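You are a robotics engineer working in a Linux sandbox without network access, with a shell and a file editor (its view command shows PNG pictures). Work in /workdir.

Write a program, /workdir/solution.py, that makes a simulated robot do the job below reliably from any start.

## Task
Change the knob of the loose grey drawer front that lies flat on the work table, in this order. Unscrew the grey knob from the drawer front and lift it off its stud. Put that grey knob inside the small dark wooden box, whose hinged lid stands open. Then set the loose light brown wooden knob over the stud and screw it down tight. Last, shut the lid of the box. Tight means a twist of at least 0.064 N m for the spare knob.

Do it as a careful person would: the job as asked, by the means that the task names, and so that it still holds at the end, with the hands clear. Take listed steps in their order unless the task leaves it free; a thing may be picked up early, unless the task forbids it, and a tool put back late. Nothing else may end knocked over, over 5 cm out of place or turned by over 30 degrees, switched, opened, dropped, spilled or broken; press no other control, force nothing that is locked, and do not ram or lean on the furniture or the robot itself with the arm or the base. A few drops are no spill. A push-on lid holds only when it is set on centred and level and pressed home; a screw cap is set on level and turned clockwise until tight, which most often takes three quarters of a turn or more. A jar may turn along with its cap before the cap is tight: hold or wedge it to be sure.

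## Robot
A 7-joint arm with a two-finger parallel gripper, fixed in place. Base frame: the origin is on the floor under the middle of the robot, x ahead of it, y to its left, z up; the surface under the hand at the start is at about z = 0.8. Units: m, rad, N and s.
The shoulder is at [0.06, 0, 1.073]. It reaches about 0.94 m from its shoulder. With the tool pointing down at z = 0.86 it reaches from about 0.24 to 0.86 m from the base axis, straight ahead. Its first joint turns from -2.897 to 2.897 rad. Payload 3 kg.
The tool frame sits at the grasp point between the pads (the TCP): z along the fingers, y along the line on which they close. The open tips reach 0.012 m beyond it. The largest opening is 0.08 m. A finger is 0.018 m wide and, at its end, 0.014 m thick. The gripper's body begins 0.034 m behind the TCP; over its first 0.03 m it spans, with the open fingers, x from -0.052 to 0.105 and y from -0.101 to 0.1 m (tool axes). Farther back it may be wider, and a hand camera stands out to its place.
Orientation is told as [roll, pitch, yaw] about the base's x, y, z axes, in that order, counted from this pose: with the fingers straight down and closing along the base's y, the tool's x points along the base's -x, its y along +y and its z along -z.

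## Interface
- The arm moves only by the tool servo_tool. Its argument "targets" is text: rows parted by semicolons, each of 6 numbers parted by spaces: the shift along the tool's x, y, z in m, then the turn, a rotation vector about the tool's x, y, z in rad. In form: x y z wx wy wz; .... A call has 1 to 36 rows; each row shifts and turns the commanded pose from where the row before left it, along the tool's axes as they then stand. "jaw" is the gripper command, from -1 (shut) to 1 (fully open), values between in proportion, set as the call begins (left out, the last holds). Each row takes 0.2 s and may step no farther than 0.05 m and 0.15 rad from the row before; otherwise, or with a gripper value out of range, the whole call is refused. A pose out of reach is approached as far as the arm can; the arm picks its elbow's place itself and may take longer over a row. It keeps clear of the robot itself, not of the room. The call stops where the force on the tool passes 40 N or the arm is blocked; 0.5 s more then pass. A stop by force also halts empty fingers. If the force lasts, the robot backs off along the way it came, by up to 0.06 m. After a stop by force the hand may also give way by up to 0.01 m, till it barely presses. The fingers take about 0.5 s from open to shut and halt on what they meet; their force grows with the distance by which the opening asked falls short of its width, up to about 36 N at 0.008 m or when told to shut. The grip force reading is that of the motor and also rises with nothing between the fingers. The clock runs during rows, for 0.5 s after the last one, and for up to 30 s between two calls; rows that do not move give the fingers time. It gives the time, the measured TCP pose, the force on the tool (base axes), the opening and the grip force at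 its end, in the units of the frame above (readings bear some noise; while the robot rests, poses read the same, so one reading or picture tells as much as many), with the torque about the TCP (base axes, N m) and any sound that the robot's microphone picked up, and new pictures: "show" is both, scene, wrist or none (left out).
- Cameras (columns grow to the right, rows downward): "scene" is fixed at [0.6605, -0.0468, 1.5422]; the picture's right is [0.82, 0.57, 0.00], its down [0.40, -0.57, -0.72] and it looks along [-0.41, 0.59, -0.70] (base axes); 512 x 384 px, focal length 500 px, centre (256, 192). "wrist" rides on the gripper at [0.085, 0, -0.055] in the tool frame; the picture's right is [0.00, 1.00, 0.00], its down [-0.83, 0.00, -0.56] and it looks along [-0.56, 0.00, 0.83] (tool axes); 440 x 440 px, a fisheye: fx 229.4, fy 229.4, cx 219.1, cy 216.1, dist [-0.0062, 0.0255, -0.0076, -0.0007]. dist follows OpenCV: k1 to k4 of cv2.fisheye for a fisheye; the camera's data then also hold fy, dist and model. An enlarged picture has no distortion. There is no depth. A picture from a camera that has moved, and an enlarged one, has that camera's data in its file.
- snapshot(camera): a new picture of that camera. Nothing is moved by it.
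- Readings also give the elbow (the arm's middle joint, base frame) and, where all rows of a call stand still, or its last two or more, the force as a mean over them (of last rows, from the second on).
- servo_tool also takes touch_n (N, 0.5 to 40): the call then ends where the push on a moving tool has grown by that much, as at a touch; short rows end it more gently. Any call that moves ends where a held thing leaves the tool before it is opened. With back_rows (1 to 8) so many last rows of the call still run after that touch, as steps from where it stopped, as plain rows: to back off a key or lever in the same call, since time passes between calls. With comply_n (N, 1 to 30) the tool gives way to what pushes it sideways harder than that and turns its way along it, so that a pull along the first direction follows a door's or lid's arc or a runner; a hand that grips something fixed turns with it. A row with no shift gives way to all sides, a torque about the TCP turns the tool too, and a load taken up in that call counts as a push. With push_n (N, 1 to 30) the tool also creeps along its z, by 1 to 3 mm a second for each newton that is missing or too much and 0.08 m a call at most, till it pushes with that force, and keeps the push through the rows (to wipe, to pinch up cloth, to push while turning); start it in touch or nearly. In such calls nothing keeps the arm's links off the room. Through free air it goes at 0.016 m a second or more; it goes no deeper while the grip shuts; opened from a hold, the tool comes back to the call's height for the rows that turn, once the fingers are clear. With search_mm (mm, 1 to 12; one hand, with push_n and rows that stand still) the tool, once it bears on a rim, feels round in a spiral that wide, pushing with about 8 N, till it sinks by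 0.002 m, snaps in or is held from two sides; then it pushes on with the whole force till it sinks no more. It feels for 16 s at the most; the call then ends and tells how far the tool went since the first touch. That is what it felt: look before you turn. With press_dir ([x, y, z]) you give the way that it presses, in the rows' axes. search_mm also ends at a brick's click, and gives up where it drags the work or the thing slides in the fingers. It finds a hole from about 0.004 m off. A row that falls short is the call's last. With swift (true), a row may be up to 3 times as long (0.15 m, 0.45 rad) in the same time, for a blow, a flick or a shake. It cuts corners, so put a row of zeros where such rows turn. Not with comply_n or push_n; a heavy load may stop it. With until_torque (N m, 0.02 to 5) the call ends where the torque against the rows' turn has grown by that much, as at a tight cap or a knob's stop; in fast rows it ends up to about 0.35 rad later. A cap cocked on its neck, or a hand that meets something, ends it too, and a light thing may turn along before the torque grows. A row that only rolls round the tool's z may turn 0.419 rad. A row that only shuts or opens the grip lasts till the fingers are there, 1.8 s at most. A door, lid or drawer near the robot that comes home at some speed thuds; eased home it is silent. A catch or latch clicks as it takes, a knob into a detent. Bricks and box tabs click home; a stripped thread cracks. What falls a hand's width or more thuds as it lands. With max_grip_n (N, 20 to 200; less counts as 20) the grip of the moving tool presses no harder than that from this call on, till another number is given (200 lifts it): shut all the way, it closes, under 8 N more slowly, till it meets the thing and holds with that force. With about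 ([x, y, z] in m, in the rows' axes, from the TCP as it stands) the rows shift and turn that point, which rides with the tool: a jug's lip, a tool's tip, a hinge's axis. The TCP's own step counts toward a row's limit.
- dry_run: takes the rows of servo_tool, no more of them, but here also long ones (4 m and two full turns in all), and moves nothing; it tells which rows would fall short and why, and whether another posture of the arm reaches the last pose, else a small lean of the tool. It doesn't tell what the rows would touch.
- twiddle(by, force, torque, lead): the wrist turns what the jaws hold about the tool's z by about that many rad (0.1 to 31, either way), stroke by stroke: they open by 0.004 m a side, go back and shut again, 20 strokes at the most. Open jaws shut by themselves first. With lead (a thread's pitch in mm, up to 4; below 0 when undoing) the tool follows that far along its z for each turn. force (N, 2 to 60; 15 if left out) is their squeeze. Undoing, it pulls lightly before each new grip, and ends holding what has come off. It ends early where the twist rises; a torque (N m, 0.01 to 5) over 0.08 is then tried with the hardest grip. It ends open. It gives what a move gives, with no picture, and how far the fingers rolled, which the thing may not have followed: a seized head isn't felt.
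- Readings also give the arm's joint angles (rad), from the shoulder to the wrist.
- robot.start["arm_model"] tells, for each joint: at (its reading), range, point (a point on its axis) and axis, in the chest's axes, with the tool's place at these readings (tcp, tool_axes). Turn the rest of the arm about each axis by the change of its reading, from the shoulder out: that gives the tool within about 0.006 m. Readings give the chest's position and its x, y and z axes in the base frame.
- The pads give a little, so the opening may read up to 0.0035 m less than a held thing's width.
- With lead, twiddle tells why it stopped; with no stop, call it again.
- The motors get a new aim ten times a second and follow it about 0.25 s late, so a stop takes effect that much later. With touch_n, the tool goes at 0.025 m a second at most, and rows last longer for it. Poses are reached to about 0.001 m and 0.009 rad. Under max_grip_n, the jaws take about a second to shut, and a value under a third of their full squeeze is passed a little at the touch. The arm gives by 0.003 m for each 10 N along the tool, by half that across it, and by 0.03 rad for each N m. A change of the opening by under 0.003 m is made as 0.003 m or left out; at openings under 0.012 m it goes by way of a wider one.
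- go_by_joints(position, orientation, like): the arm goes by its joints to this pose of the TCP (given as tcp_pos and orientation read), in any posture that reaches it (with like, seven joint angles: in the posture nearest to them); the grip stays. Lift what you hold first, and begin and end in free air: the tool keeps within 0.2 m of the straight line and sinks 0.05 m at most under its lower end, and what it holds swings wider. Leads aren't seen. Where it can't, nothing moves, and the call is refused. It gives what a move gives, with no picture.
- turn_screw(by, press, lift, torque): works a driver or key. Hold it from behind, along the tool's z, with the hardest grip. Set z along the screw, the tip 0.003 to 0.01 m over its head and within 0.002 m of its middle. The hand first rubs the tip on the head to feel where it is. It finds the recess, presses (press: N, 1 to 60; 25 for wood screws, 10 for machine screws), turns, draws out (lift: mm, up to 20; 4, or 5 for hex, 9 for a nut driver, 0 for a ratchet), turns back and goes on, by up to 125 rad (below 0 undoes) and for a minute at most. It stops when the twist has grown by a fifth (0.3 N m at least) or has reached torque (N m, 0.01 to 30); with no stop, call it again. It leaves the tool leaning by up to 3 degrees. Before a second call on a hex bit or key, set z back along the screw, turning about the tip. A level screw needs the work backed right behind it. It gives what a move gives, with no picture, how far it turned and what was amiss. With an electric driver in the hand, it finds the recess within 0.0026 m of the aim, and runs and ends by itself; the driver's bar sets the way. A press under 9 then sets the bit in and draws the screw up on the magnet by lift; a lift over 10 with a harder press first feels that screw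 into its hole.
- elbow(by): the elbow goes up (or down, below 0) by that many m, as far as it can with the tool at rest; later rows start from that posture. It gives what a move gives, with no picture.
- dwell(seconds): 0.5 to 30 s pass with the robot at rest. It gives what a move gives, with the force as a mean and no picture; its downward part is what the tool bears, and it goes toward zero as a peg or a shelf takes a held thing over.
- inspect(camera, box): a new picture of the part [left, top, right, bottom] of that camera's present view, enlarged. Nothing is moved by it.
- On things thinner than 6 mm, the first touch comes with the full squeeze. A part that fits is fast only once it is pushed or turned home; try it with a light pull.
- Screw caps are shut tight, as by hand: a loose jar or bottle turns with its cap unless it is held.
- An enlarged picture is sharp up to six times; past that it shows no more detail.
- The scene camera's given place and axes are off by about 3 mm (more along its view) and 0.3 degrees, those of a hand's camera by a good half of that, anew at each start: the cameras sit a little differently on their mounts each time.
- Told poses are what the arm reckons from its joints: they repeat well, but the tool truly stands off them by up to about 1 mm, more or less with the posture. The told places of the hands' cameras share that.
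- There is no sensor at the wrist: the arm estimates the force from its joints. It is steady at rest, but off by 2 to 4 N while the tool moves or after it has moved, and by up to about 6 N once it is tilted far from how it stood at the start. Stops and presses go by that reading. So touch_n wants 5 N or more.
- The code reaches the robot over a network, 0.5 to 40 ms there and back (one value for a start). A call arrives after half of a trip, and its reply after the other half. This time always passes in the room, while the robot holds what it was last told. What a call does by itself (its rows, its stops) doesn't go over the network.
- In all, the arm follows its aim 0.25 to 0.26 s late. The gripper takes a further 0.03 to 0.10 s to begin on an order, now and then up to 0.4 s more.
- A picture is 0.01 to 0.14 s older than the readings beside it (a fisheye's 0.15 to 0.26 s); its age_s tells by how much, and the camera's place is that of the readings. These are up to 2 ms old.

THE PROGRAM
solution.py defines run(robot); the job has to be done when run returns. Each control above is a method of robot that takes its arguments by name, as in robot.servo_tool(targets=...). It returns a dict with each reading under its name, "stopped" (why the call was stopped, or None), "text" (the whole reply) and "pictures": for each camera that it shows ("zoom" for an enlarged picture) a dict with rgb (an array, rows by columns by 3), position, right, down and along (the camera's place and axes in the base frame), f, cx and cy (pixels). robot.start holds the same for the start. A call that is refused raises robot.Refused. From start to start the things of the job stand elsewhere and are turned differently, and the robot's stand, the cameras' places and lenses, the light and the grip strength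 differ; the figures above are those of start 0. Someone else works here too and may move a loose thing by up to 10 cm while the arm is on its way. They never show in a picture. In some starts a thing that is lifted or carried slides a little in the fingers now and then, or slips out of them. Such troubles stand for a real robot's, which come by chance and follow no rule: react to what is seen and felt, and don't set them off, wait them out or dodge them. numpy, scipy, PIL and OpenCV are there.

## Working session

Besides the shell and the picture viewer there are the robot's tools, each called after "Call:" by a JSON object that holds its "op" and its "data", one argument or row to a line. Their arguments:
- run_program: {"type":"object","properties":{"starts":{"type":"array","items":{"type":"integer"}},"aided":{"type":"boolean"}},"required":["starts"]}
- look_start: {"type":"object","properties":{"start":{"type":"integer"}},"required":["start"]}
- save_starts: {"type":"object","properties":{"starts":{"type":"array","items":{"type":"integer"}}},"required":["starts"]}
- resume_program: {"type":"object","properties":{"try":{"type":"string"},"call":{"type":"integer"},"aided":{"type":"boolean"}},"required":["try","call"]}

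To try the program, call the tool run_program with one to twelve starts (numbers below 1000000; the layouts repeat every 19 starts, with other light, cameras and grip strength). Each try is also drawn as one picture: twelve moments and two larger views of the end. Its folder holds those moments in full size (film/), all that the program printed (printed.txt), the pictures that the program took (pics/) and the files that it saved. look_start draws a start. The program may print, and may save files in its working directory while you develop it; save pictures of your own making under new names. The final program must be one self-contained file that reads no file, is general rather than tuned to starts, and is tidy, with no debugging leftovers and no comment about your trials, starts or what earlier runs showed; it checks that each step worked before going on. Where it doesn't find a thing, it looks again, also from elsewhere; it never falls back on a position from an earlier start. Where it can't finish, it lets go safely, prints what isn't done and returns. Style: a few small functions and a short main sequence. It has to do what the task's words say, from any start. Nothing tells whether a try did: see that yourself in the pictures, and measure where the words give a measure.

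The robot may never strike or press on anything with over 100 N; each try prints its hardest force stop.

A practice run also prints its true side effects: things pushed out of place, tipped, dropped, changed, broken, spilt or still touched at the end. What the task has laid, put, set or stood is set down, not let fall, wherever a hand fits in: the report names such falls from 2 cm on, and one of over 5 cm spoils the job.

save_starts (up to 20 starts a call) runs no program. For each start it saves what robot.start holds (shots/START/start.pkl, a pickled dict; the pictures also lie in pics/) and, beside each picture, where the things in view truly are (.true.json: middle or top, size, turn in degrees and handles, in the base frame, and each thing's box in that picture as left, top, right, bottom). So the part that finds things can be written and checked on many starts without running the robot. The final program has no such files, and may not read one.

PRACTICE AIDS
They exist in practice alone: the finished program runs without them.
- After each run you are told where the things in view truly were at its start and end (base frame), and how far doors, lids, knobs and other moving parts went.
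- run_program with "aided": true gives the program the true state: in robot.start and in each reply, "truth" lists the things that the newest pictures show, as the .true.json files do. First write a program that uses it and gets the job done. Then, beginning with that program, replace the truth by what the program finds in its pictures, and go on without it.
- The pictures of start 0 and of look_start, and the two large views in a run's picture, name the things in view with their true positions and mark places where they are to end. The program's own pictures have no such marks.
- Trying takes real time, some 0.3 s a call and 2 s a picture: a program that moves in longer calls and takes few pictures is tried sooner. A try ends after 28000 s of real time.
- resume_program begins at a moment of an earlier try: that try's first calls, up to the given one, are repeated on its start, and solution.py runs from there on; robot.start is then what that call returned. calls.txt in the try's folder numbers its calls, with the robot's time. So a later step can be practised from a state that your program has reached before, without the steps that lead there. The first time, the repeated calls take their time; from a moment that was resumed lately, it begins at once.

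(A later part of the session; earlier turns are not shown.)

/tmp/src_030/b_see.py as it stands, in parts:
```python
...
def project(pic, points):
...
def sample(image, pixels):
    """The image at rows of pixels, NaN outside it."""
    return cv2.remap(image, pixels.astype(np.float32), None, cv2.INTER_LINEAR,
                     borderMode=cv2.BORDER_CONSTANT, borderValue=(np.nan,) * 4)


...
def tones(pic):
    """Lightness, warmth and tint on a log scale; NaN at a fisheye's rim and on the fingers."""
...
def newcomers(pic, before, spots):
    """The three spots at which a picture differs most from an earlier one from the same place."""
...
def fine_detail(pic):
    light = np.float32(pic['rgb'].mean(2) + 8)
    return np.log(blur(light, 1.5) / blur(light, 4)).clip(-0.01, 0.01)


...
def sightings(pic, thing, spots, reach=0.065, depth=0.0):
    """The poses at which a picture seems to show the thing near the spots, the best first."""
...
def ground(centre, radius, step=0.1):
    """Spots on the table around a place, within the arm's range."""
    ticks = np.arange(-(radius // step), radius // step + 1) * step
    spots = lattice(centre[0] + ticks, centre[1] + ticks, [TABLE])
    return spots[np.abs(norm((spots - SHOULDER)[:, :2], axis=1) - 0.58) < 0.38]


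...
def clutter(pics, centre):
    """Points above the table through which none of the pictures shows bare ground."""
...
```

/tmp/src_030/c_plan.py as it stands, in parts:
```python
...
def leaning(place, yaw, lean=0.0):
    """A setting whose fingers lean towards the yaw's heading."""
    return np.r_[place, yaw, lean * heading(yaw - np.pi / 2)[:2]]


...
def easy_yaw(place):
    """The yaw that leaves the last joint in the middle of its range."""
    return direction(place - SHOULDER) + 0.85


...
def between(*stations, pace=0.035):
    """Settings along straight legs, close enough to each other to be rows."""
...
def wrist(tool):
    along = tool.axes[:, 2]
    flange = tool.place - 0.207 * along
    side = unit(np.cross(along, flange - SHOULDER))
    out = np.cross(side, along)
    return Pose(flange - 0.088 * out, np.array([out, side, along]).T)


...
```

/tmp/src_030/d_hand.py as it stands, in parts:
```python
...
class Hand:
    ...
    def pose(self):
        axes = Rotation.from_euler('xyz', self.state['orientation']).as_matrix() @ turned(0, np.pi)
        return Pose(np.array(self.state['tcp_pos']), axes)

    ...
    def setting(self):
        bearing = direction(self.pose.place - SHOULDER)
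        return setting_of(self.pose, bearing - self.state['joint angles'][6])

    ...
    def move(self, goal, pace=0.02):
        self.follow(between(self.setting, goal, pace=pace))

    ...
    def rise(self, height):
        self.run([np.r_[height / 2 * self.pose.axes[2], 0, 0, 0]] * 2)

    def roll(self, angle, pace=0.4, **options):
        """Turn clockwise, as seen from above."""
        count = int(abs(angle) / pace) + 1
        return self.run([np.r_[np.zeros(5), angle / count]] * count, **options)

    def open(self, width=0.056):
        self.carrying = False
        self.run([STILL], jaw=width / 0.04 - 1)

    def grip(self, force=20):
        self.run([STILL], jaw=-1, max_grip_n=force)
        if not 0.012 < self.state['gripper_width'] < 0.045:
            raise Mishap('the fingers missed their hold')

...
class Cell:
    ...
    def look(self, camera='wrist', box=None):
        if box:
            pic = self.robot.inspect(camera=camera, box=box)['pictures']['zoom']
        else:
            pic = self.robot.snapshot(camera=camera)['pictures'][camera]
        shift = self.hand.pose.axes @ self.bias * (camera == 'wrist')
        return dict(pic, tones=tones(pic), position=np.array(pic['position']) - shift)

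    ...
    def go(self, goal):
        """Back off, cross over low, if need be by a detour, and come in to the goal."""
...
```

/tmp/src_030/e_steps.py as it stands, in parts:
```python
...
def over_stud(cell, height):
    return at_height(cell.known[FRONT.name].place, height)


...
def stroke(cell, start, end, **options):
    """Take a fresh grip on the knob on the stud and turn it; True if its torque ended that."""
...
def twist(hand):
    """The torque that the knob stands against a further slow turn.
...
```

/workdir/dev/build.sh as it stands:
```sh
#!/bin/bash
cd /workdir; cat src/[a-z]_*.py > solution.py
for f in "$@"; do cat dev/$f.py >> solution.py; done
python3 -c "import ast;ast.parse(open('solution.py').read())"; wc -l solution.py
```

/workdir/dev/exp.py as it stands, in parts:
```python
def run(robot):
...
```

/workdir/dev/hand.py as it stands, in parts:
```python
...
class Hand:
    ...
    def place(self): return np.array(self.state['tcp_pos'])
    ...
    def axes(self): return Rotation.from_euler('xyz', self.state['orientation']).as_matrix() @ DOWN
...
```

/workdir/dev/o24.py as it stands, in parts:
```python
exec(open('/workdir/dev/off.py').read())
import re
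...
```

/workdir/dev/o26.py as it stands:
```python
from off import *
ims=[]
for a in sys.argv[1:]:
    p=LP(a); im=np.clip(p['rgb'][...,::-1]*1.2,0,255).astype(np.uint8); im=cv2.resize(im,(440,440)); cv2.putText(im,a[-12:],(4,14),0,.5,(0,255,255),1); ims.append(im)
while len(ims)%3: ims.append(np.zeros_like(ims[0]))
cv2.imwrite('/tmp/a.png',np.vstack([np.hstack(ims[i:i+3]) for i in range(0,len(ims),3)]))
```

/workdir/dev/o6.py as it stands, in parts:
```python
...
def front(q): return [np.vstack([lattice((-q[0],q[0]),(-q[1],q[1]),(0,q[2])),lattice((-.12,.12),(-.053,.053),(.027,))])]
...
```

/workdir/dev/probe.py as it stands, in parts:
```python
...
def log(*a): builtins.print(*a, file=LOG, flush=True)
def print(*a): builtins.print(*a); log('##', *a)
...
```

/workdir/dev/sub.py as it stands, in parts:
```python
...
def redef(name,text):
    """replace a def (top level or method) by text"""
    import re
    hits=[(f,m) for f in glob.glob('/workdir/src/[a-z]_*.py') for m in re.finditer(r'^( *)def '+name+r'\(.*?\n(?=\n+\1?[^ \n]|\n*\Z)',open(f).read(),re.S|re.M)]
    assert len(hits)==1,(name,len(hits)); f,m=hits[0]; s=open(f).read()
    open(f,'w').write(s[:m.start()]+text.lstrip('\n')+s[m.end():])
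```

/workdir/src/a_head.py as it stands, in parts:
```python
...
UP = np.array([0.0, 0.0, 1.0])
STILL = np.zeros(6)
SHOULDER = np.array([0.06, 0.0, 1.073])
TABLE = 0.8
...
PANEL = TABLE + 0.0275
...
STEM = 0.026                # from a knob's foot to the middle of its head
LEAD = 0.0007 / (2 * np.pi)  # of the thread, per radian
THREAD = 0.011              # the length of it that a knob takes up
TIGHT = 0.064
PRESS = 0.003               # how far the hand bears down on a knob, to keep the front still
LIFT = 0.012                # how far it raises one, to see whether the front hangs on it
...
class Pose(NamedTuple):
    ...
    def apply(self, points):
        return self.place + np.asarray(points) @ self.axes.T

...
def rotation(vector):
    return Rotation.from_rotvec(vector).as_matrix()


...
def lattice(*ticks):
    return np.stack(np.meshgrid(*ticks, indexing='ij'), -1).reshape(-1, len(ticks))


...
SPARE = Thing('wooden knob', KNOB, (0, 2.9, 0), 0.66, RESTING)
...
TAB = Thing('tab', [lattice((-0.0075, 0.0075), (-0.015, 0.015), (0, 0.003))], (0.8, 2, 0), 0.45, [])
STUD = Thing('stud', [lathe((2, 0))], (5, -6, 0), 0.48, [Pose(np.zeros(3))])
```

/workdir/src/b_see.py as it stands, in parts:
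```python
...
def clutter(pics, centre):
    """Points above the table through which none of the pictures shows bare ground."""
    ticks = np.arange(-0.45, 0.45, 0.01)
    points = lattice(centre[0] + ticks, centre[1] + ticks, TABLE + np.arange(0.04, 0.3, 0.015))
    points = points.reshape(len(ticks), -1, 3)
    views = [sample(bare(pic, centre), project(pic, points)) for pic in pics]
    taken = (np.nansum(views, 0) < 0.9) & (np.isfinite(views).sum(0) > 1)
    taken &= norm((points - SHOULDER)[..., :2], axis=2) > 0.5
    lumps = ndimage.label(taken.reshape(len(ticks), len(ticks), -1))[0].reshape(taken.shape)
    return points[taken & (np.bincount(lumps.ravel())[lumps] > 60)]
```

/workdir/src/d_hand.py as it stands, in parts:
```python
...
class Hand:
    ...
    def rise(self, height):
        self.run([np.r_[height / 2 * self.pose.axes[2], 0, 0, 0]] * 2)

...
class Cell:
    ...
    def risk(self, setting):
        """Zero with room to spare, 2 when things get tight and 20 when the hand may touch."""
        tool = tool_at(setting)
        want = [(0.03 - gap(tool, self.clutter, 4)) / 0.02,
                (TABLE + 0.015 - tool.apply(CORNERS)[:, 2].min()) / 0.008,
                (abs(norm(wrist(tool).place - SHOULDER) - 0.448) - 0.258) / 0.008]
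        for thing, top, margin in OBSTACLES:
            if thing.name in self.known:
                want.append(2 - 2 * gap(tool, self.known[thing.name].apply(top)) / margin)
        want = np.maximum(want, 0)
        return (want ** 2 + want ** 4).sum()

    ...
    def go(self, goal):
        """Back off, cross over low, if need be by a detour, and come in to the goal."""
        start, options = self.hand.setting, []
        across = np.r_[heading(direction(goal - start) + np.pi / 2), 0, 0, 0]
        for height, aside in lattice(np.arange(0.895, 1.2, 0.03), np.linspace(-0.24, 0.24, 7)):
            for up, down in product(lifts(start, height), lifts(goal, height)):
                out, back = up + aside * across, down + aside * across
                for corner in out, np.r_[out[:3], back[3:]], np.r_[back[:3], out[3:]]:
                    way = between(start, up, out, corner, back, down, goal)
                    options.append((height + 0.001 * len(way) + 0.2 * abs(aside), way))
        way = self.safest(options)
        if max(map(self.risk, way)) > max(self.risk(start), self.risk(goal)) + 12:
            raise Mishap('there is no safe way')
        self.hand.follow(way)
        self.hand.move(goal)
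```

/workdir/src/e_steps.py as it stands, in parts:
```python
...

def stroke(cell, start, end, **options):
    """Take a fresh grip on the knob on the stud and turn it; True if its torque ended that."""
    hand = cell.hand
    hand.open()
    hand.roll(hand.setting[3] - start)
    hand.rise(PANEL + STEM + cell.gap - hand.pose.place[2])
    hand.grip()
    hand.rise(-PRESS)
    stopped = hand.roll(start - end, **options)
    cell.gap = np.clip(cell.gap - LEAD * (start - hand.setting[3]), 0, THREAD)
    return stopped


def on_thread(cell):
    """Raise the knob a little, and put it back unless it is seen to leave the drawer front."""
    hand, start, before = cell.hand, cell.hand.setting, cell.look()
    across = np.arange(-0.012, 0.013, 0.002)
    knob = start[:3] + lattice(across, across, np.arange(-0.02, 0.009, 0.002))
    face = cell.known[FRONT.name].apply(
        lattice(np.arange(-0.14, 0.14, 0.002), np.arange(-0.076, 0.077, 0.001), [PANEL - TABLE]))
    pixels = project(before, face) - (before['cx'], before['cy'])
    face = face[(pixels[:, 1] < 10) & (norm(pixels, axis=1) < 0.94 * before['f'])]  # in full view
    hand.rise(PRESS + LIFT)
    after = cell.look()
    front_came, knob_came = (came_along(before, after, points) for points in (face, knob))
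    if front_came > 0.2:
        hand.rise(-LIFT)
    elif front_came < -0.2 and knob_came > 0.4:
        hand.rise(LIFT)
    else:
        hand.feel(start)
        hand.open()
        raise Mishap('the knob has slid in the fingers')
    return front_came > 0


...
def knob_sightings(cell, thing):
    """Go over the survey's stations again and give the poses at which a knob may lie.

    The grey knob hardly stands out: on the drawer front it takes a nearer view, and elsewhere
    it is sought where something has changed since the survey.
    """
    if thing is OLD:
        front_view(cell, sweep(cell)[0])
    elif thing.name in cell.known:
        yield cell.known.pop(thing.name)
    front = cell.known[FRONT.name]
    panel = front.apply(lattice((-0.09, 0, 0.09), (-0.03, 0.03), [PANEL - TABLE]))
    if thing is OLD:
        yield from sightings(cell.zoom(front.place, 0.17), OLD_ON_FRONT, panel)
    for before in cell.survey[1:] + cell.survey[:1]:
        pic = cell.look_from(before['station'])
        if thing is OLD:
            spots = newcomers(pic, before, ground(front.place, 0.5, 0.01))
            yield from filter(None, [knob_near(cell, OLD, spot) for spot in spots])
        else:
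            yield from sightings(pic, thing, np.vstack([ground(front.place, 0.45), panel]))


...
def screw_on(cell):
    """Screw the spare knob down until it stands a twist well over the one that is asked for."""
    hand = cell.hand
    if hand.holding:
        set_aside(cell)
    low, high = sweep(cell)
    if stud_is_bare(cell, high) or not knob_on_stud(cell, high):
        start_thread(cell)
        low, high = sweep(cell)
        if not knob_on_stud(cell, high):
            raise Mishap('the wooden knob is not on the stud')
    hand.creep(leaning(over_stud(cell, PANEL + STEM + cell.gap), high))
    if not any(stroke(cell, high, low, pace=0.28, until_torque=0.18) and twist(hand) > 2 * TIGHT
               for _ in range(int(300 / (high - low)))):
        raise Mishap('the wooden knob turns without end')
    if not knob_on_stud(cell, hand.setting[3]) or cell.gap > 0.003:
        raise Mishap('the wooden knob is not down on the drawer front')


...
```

Call:
{"op": "resume_program", "data": {
  "try": "030_start200",
  "call": 434,
  "aided": true
}}

```text
start 200: the program ran to its end; ended at 852 s after 74 calls; force stops 0; side effects: none; picture: runs/032_start200/film.png
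truly, at the start (base frame, m): spare drawer front middle [0.287, 0.619, 0.82], turned 135.0 degrees; wooden knob middle [0.287, 0.619, 0.845], turned 135.0 degrees; keepsake box middle [0.389, 0.375, 0.837], turned 122.0 degrees; keepsake box lid middle [0.333, 0.339, 0.925], turned to 100.0 degrees (shut 0.0, open 100.0)
truly, at the end (base frame, m): spare drawer front middle [0.288, 0.614, 0.82], turned 109.0 degrees; wooden knob middle [0.399, 0.382, 0.825], turned -123.0 degrees; keepsake box middle [0.389, 0.375, 0.837], turned 122.0 degrees; keepsake box lid middle [0.333, 0.339, 0.925], turned to 100.0 degrees (shut 0.0, open 100.0); spare knob middle [0.288, 0.614, 0.845], turned 93.0 degrees; cleaning sponge middle [0.325, 0.806, 0.816]; linen spray bottle trigger middle [0.53, 0.742, 0.98], turned to -0.0 degrees (shut 0.0, open 20.0); linen spray bottle middle [0.552, 0.764, 0.912], turned 45.0 degrees; desk fan middle [0.47, 0.958, 0.999], turned -45.0 degrees; pressing mat middle [0.074, 0.937, 0.806], turned 45.0 degrees; linen dresser mat middle [0.074, 0.939, 0.813], its own corners [[0.079, 0.704, 0.815], [0.292, 0.91, 0.813], [0.072, 1.152, 0.815], [-0.14, 0.947, 0.813]], 100% lying open; wood chip middle [0.647, 0.4, 0.802], turned 150.0 degrees
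truly, parts that move: keepsake box lid turns from 0 (shut) to 100 (open) degrees: 100 at the start, 100 to 100 on the way, 100 at the end; linen spray bottle trigger turns from 0 (shut) to 20 (open) degrees: -0 at the start, -0 to -0 on the way, -0 at the end
start [('spare drawer front', [0.288, 0.613, 0.82], 133.0), ('spare knob', [0.288, 0.613, 0.845], 121.0)]
grip 20 0.003 w 0.0349 18.7 F [-0.6, -2.3, 3.1] T 0.12 yaw 1.063 [('spare drawer front', [0.288, 0.613, 0.82], 133.0), ('spare knob', [0.288, 0.613, 0.845], 121.0)]
   T 0.3 Fz 4.5 yaw 0.969 []
   T 0.35 Fz 1.2 yaw 0.871 []
   T 0.27 Fz 2.3 yaw 0.768 []
   T 0.33 Fz 2.6 yaw 0.672 []
  drop 0.21 [('spare drawer front', [0.287, 0.613, 0.82], 132.0), ('spare knob', [0.287, 0.613, 0.845], 116.0)]
grip 20 0.0075 w 0.0346 18.5 F [-2.9, -5.9, 12.0] T 0.15 yaw 1.065 [('spare drawer front', [0.287, 0.613, 0.82], 132.0), ('spare knob', [0.288, 0.613, 0.845], 116.0)]
   T 0.23 Fz 8.7 yaw 0.972 []
   T 0.35 Fz 7.8 yaw 0.874 []
   T 0.27 Fz 6.3 yaw 0.771 []
   T 0.4 Fz 6.5 yaw 0.676 []
  drop 0.29 [('spare drawer front', [0.287, 0.613, 0.82], 132.0), ('spare knob', [0.287, 0.613, 0.845], 116.0)]
grip 36 0.003 w 0.0344 34.7 F [-1.7, -2.3, 4.7] T 0.08 yaw 1.063 [('spare drawer front', [0.288, 0.613, 0.82], 132.0), ('spare knob', [0.288, 0.613, 0.845], 116.0)]
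   T 0.7 Fz 4.5 yaw 0.983 []
   T 0.57 Fz 4.0 yaw 0.88 []
   T 0.45 Fz 4.0 yaw 0.775 []
   T 0.16 Fz 3.2 yaw 0.669 []
  drop 0.19 [('spare drawer front', [0.287, 0.613, 0.82], 127.0), ('spare knob', [0.287, 0.613, 0.845], 111.0)]
grip 36 0.0075 w 0.0342 34.2 F [-3.5, -6.5, 13.2] T 0.09 yaw 1.059 [('spare drawer front', [0.287, 0.613, 0.82], 127.0), ('spare knob', [0.287, 0.613, 0.845], 111.0)]
   T 0.7 Fz 11.2 yaw 0.976 []
   T 0.64 Fz 11.2 yaw 0.873 []
   T 0.5 Fz 9.2 yaw 0.77 []
   T 0.36 Fz 6.4 yaw 0.663 []
  drop 0.17 [('spare drawer front', [0.287, 0.613, 0.82], 127.0), ('spare knob', [0.287, 0.613, 0.845], 111.0)]
grip 20 0.0045 w 0.0344 18.9 F [-1.4, -3.7, 7.0] T 0.04 yaw 1.056 [('spare drawer front', [0.288, 0.613, 0.82], 127.0), ('spare knob', [0.288, 0.613, 0.845], 111.0)]
   T 0.46 Fz 5.7 yaw 0.969 []
   T 0.27 Fz 3.5 yaw 0.864 []
   T 0.28 Fz 3.5 yaw 0.763 []
   T 0.17 Fz 2.3 yaw 0.658 []
  drop 0.11 [('spare drawer front', [0.288, 0.614, 0.82], 127.0), ('spare knob', [0.288, 0.614, 0.845], 111.0)]
grip 20 0.0 w 0.0344 19.5 F [0.0, -1.3, -0.4] T 0.1 yaw 1.058 [('spare drawer front', [0.288, 0.614, 0.82], 127.0), ('spare knob', [0.288, 0.613, 0.845], 111.0)]
   T 0.37 Fz -0.8 yaw 0.965 []
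   T 0.32 Fz -1.3 yaw 0.864 []
   T 0.33 Fz -0.6 yaw 0.763 []
   T 0.33 Fz -0.5 yaw 0.662 []
  drop 0.26 [('spare drawer front', [0.288, 0.614, 0.82], 109.0), ('spare knob', [0.288, 0.614, 0.845], 93.0)]
```

```bash
cd /workdir; cat > dev/o32.py <<'E'
import sys,pickle,re,glob
sys.path.insert(0,'/workdir')
import subprocess
src=''.join(open(f).read() for f in sorted(glob.glob('/workdir/src/[a-z]_*.py'))); exec(src)
def load(r,k):
    p=pickle.load(open(f'/workdir/runs/{r}/{k}.pkl','rb')); p['position']=np.array(p['position']); return p
for s in 201,204,205,207,200:
    r=f'030_start{s}'; L=open(f'/workdir/runs/{r}/log.txt').read().split('\n')
    pics=[];i=0
    while i<len(L):
        m=re.search(r'pic (p\d+)',L[i])
        if m: pics.append(m.group(1))
        if 'came' in L[i]:
            b,a=load(r,pics[-2]),load(r,pics[-1]); front=Pose(*b['known']['drawer front'])
            face=front.apply(lattice(np.arange(-0.14,0.14,0.002),np.arange(-0.076,0.077,0.001),[PANEL-TABLE]))
            px=project(b,face)-(b['cx'],b['cy']); face=face[(px[:,1]<10)&(norm(px,axis=1)<0.94*b['f'])]
            out=[]
            for ang in (-.06,-.03,-.015,0,.015,.03,.06):
                R=rotation(ang*UP); c=np.array(b['tcp'])
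                bb=dict(b,position=c+R@(b['position']-c),**{k:R@np.array(b[k]) for k in('right','down','along')})
                first,second=sample(fine_detail(b),project(bb,face)[None]),fine_detail(a)
                st=max(cv2.matchTemplate(np.nan_to_num(first),np.nan_to_num(sample(second,project(a,face[None])+sh)),cv2.TM_CCORR_NORMED).item() for sh in lattice(range(-3,4),range(-3,4)))
                out.append(st)
            print(s,L[i].strip(),'age',b.get('age_s'),a.get('age_s'),'stayed by angle',np.round(out,2)); i+=1
        i+=1
E
python3 dev/o32.py
```

```text
201 came 0.23 age 0.216 0.224 stayed by angle [0.08 0.2  0.19 0.14 0.13 0.12 0.09]
201 came 0.26 age 0.227 0.228 stayed by angle [0.03 0.01 0.03 0.09 0.1  0.08 0.05]
201 came -0.42 age 0.202 0.227 stayed by angle [0.2  0.54 0.69 0.56 0.32 0.21 0.12]
201 came 0.54 age 0.232 0.206 stayed by angle [0.11 0.03 0.03 0.03 0.02 0.03 0.04]
201 came -0.49 age 0.22 0.211 stayed by angle [0.21 0.59 0.7  0.52 0.29 0.19 0.12]
201 came 0.35 age 0.224 0.206 stayed by angle [0.13 0.13 0.14 0.22 0.28 0.22 0.05]
204 came 0.42 age 0.188 0.197 stayed by angle [0.1  0.17 0.2  0.2  0.17 0.15 0.08]
204 came 0.26 age 0.215 0.204 stayed by angle [0.11 0.25 0.25 0.23 0.18 0.14 0.07]
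204 came 0.25 age 0.218 0.191 stayed by angle [0.1  0.16 0.18 0.16 0.13 0.1  0.08]
204 came -0.37 age 0.204 0.197 stayed by angle [0.29 0.65 0.67 0.5  0.32 0.24 0.13]
204 came 0.50 age 0.195 0.211 stayed by angle [0.06 0.14 0.21 0.22 0.19 0.12 0.13]
205 came 0.12 age 0.232 0.216 stayed by angle [0.18 0.17 0.14 0.11 0.09 0.09 0.12]
205 came 0.71 age 0.218 0.209 stayed by angle [0.15 0.14 0.15 0.14 0.11 0.07 0.06]
205 came 0.51 age 0.201 0.218 stayed by angle [0.12 0.15 0.2  0.18 0.15 0.11 0.1 ]
205 came 0.55 age 0.21 0.22 stayed by angle [0.09 0.01 0.01 0.03 0.06 0.07 0.08]
205 came -0.27 age 0.224 0.224 stayed by angle [0.45 0.79 0.59 0.35 0.24 0.16 0.07]
205 came 0.69 age 0.224 0.225 stayed by angle [0.08 0.15 0.19 0.18 0.16 0.11 0.15]
207 came 0.10 age 0.231 0.237 stayed by angle [0.13 0.25 0.25 0.21 0.15 0.14 0.09]
207 came 0.75 age 0.249 0.255 stayed by angle [0.14 0.08 0.09 0.08 0.05 0.02 0.08]
207 came 0.07 age 0.249 0.232 stayed by angle [0.12 0.13 0.13 0.11 0.08 0.06 0.09]
207 came 0.77 age 0.238 0.237 stayed by angle [0.2  0.1  0.1  0.07 0.03 0.   0.05]
207 came 0.75 age 0.244 0.254 stayed by angle [0.1  0.1  0.09 0.12 0.14 0.13 0.07]
207 came -0.12 age 0.23 0.242 stayed by angle [0.5  0.73 0.48 0.28 0.17 0.11 0.05]
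207 came -0.24 age 0.238 0.228 stayed by angle [0.26 0.33 0.36 0.35 0.29 0.22 0.07]
207 came 0.65 age 0.252 0.242 stayed by angle [0.1  0.08 0.13 0.16 0.16 0.1  0.08]
200 came 0.57 age 0.18 0.161 stayed by angle [0.05 0.09 0.12 0.14 0.12 0.1  0.08]
200 came 0.58 age 0.168 0.175 stayed by angle [0.08 0.12 0.19 0.2  0.19 0.15 0.11]
200 came 0.69 age 0.175 0.156 stayed by angle [0.05 0.04 0.05 0.07 0.09 0.12 0.07]
200 came -0.68 age 0.179 0.16 stayed by angle [0.14 0.37 0.61 0.76 0.6  0.35 0.15]
200 came 0.55 age 0.187 0.157 stayed by angle [0.08 0.1  0.1  0.17 0.22 0.19 0.1 ]
```

```bash
cd /workdir; grep -n "pic p" runs/030_start209/log.txt | sed -n '1,12p;30,60p' | tr '\n' ';' | cut -c1-1200; python3 dev/o26.py 030_start209/p{01,04,05,06}
```

```text
2:  1 pic p01 scene;10:  6 pic p02 wrist;14:  9 pic p03 wrist;18: 12 pic p04 wrist;22: 15 pic p05 wrist;26: 18 pic p06 wrist;30: 21 pic p07 wrist;34: 24 pic p08 wrist;38: 27 pic p09 wrist;48: 31 pic p10 wrist;53: 34 pic p11 zoom;178:158 pic p12 wrist;275:218 pic p30 zoom;277:219 pic p31 zoom;284:223 pic p32 zoom;291:228 pic p33 scene;303:235 pic p34 wrist;305:236 pic p35 zoom;311:239 pic p36 wrist;313:240 pic p37 zoom;319:243 pic p38 zoom;325:246 pic p39 zoom;330:249 pic p40 wrist;331:250 pic p41 zoom;333:251 pic p42 zoom;335:252 pic p43 zoom;340:255 pic p44 wrist;341:256 pic p45 zoom;343:257 pic p46 zoom;345:258 pic p47 zoom;350:261 pic p48 wrist;351:262 pic p49 zoom;353:263 pic p50 zoom;355:264 pic p51 zoom;360:267 pic p52 wrist;361:268 pic p53 zoom;363:269 pic p54 zoom;365:270 pic p55 zoom;371:273 pic p56 wrist;372:274 pic p57 zoom;374:275 pic p58 zoom;376:276 pic p59 zoom;381:279 pic p60 wrist;
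```

View /tmp/a.png

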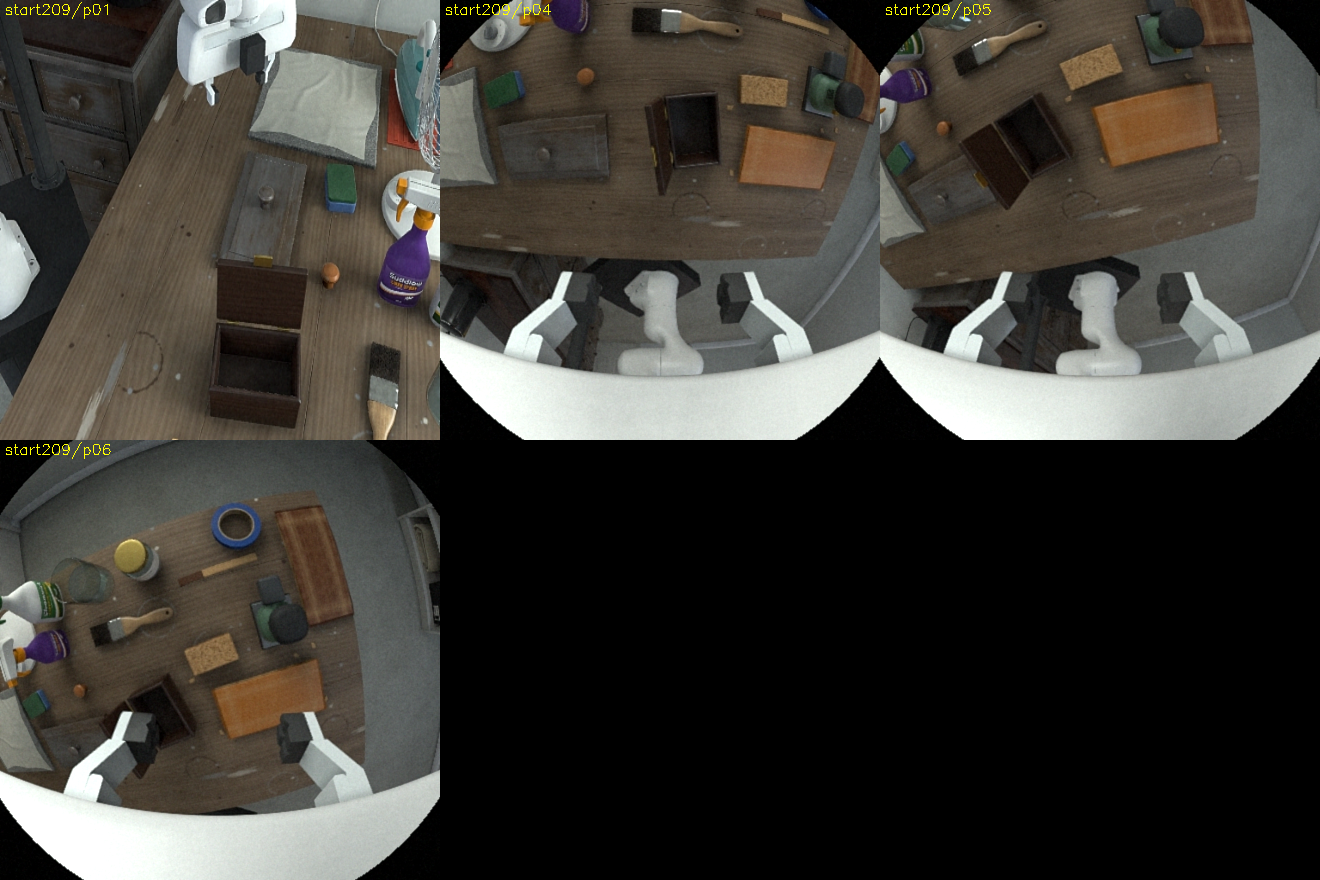

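```bash
cd /workdir; python3 - <<'E'
import sys; sys.path.insert(0,'/workdir/dev'); from sub import *
sub("(5, -6, 0), 0.48,", "(5, -6, 0), 0.42,")
sub("""    ticks = np.arange(-0.45, 0.45, 0.01)""", """    ticks = np.arange(-0.7, 0.7, 0.01)""")
sub("""    taken &= norm((points - SHOULDER)[..., :2], axis=2) > 0.5
""", """    taken &= np.abs(norm((points - SHOULDER)[..., :2], axis=2) - 0.8) < 0.3
""")
sub("""        self.run([np.r_[height / 2 * self.pose.axes[2], 0, 0, 0]] * 2)""",
    """        self.run([np.r_[height / 2 * self.pose.axes[2], 0, 0, 0]] * 2 + [STILL])""")
sub("""                (abs(norm(wrist(tool).place - SHOULDER) - 0.448) - 0.258) / 0.008]
""", """                (abs(norm(wrist(tool).place - SHOULDER) - 0.448) - 0.258) / 0.008,
                (abs(setting[3] - easy_yaw(tool.place)) - 2.68) / 0.06]
""")
sub("""        start, options = self.hand.setting, []
        across =""", """        start, options, pace = self.hand.setting, [], 0.02 if self.hand.holding else 0.035
        across =""")
sub("""                    way = between(start, up, out, corner, back, down, goal)
                    options.append((height + 0.001 * len(way) + 0.2 * abs(aside), way))""",
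"""                    way = between(start, up, out, corner, back, down, goal, pace=pace)
                    options.append((height + 0.03 * pace * len(way) + 0.2 * abs(aside), way))""")
sub("ground(front.place, 0.5, 0.01))", "ground(front.place, 0.9, 0.01))")
sub("np.vstack([ground(front.place, 0.45), panel])", "np.vstack([ground(front.place, 0.8), panel])")
redef('stroke', '''def stroke(cell, start, end, **options):
    """Take a fresh grip on the knob on the stud and turn it; True if its torque ended that."""
    hand = cell.hand
    hand.open()
    hand.roll(hand.setting[3] - start)
    hand.move(leaning(over_stud(cell, PANEL + STEM + cell.gap), start))
    hand.grip()
    hand.rise(-PRESS)
    stopped = hand.roll(start - end, **options)
    cell.gap = np.clip(cell.gap - LEAD * (start - hand.setting[3]), 0, THREAD)
    return stopped
''')
sub("""    hand, start, before = cell.hand, cell.hand.setting, cell.look()
""", """    hand, start = cell.hand, cell.hand.setting
    hand.rise(PRESS)
    before = cell.look()
""")
sub("""    hand.rise(PRESS + LIFT)
""", """    hand.rise(LIFT)
""")
redef('twist', '''def twist(cell):
    """The torque that the knob stands against a slow turn from a fresh grip.

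    The reading drifts while the arm moves, so it is taken from its drop as the fingers let go.
    """
    hand = cell.hand
    hand.open()
    hand.move(leaning(over_stud(cell, PANEL + STEM + cell.gap), hand.setting[3]))
    hand.grip(30)
    hand.roll(0.12, pace=0.02)
    torque = hand.state['torque'][2]
    hand.open()
    return torque - hand.state['torque'][2]
''')
sub("and twist(hand) > 2 * TIGHT", "and twist(cell) > 2 * TIGHT")
E
cat > dev/o33.py <<'E'
import sys,pickle,re,glob,time
src=''.join(open(f).read() for f in sorted(glob.glob('/workdir/src/[a-z]_*.py'))); exec(src)
def load(r,k):
    p=pickle.load(open(f'/workdir/runs/{r}/p{k:02d}.pkl','rb')); p['position']=np.array(p['position']); p['tones']=tones(p); return p
import matplotlib; matplotlib.use('Agg'); import matplotlib.pyplot as plt
fig,ax=plt.subplots(1,3,figsize=(15,5))
for a,s in zip(ax,(209,200,205)):
    r=f'030_start{s}'; P=[load(r,k) for k in range(1,11)]; kn={k:Pose(*v) for k,v in P[9]['known'].items()}
    t=time.time(); c=clutter(P[:9],(kn['drawer front'].place+kn['box'].place)/2); print(len(c),time.time()-t)
    o=np.argsort(c[:,2]); a.scatter(c[o,0],c[o,1],c=c[o,2],s=6,vmin=.84,vmax=1.1); a.set_aspect('equal')
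    for v in kn.values(): a.plot(*v.place[:2],'r+')
plt.savefig('/tmp/a.png',dpi=80)
r='030_start209'; P=[load(r,k) for k in range(1,11)]; front=Pose(*P[9]['known']['drawer front'])
for k,j in zip((40,44,48,52,56,60),(2,3,4,5,6,7)):
    p=load(r,k); print(k, p['truth']['wooden knob']['centre'], np.round(np.subtract(p['tcp'],P[j]['tcp']),3), [s[:2].round(2) for s in newcomers(p,P[j],ground(front.place,0.9,0.01))])
t=time.time(); s=sightings(P[2],SPARE,ground(front.place,0.8)); print(time.time()-t,[q.place.round(2) for q in s])
E
python3 dev/o33.py
```

```text
Traceback (most recent call last):
  File "/workdir/dev/o33.py", line 5, in <module>
    import matplotlib; matplotlib.use('Agg'); import matplotlib.pyplot as plt
    ^^^^^^^^^^^^^^^^^
ModuleNotFoundError: No module named 'matplotlib'
```

```bash
cd /workdir; python3 - <<'E'
t=open('dev/o33.py').read()
t=t.replace("import matplotlib; matplotlib.use('Agg'); import matplotlib.pyplot as plt\nfig,ax=plt.subplots(1,3,figsize=(15,5))","ax=[np.full((400,400,3),255,np.uint8) for _ in range(3)]\nuv=lambda p:(int((p[0]+.4)*250),int((1.25-p[1])*250))")
t=t.replace("o=np.argsort(c[:,2]); a.scatter(c[o,0],c[o,1],c=c[o,2],s=6,vmin=.84,vmax=1.1); a.set_aspect('equal')","[cv2.circle(a,uv(p),1,(int(255-(p[2]-.84)*900),80,int((p[2]-.84)*900)),-1) for p in c[np.argsort(c[:,2])]]")
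t=t.replace("a.plot(*v.place[:2],'r+')","cv2.circle(a,uv(v.place),5,(0,200,0),2)").replace("plt.savefig('/tmp/a.png',dpi=80)","cv2.imwrite('/tmp/a.png',np.hstack(ax))")
open('dev/o33.py','w').write(t)
E
python3 dev/o33.py
```

```text
7193 0.38584256172180176
10563 0.314039945602417
14392 0.31603097915649414
40 [0.486, -0.14, 0.815] [ 0.001  0.    -0.   ] [array([0.48, 0.42]), array([0.22, 0.57]), array([0.53, 0.32])]
44 [0.486, -0.14, 0.815] [ 0.    -0.001 -0.   ] [array([ 0.49, -0.12]), array([0.52, 0.32]), array([0.22, 0.57])]
48 [0.486, -0.14, 0.815] [ 0.001  0.    -0.   ] [array([ 0.49, -0.11]), array([0.22, 0.58]), array([0.45, 0.38])]
52 [0.486, -0.14, 0.815] [ 0.    -0.001 -0.   ] [array([0.61, 0.78]), array([0.43, 0.86]), array([0.54, 0.45])]
56 [0.486, -0.14, 0.815] [0.    0.001 0.001] [array([0.57, 0.4 ]), array([0.23, 0.72]), array([0.59, 0.64])]
60 [0.486, -0.14, 0.815] [0. 0. 0.] [array([0.22, 0.73]), array([0.24, 0.61]), array([0.14, 0.7 ])]
18.356116771697998 [array([0.44, 0.63, 0.83]), array([0.44, 0.63, 0.83]), array([0.44, 0.63, 0.81]), array([0.44, 0.63, 0.81]), array([0.44, 0.63, 0.81]), array([0.44, 0.63, 0.81])]
```

View /tmp/a.png

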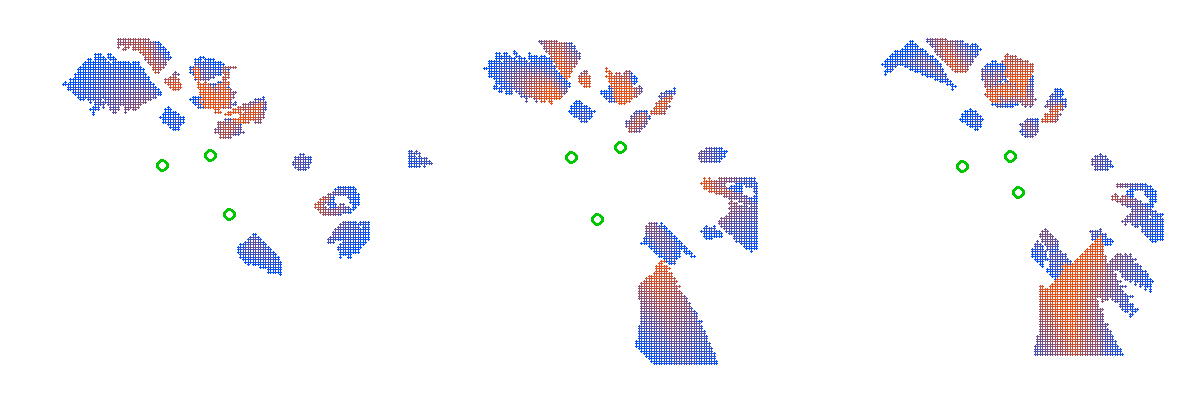

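```bash
cd /workdir; python3 - <<'E'
import sys; sys.path.insert(0,'/workdir/dev'); from sub import *
sub("""    ticks = np.arange(-0.7, 0.7, 0.01)""", """    ticks = np.arange(-0.45, 0.45, 0.01)""")
sub("""    taken &= np.abs(norm((points - SHOULDER)[..., :2], axis=2) - 0.8) < 0.3
""", """    taken &= norm((points - SHOULDER)[..., :2], axis=2) > 0.5
""")
E
dev/build.sh probe; cp -r src /tmp/src_033
```

```text
1195 solution.py
```

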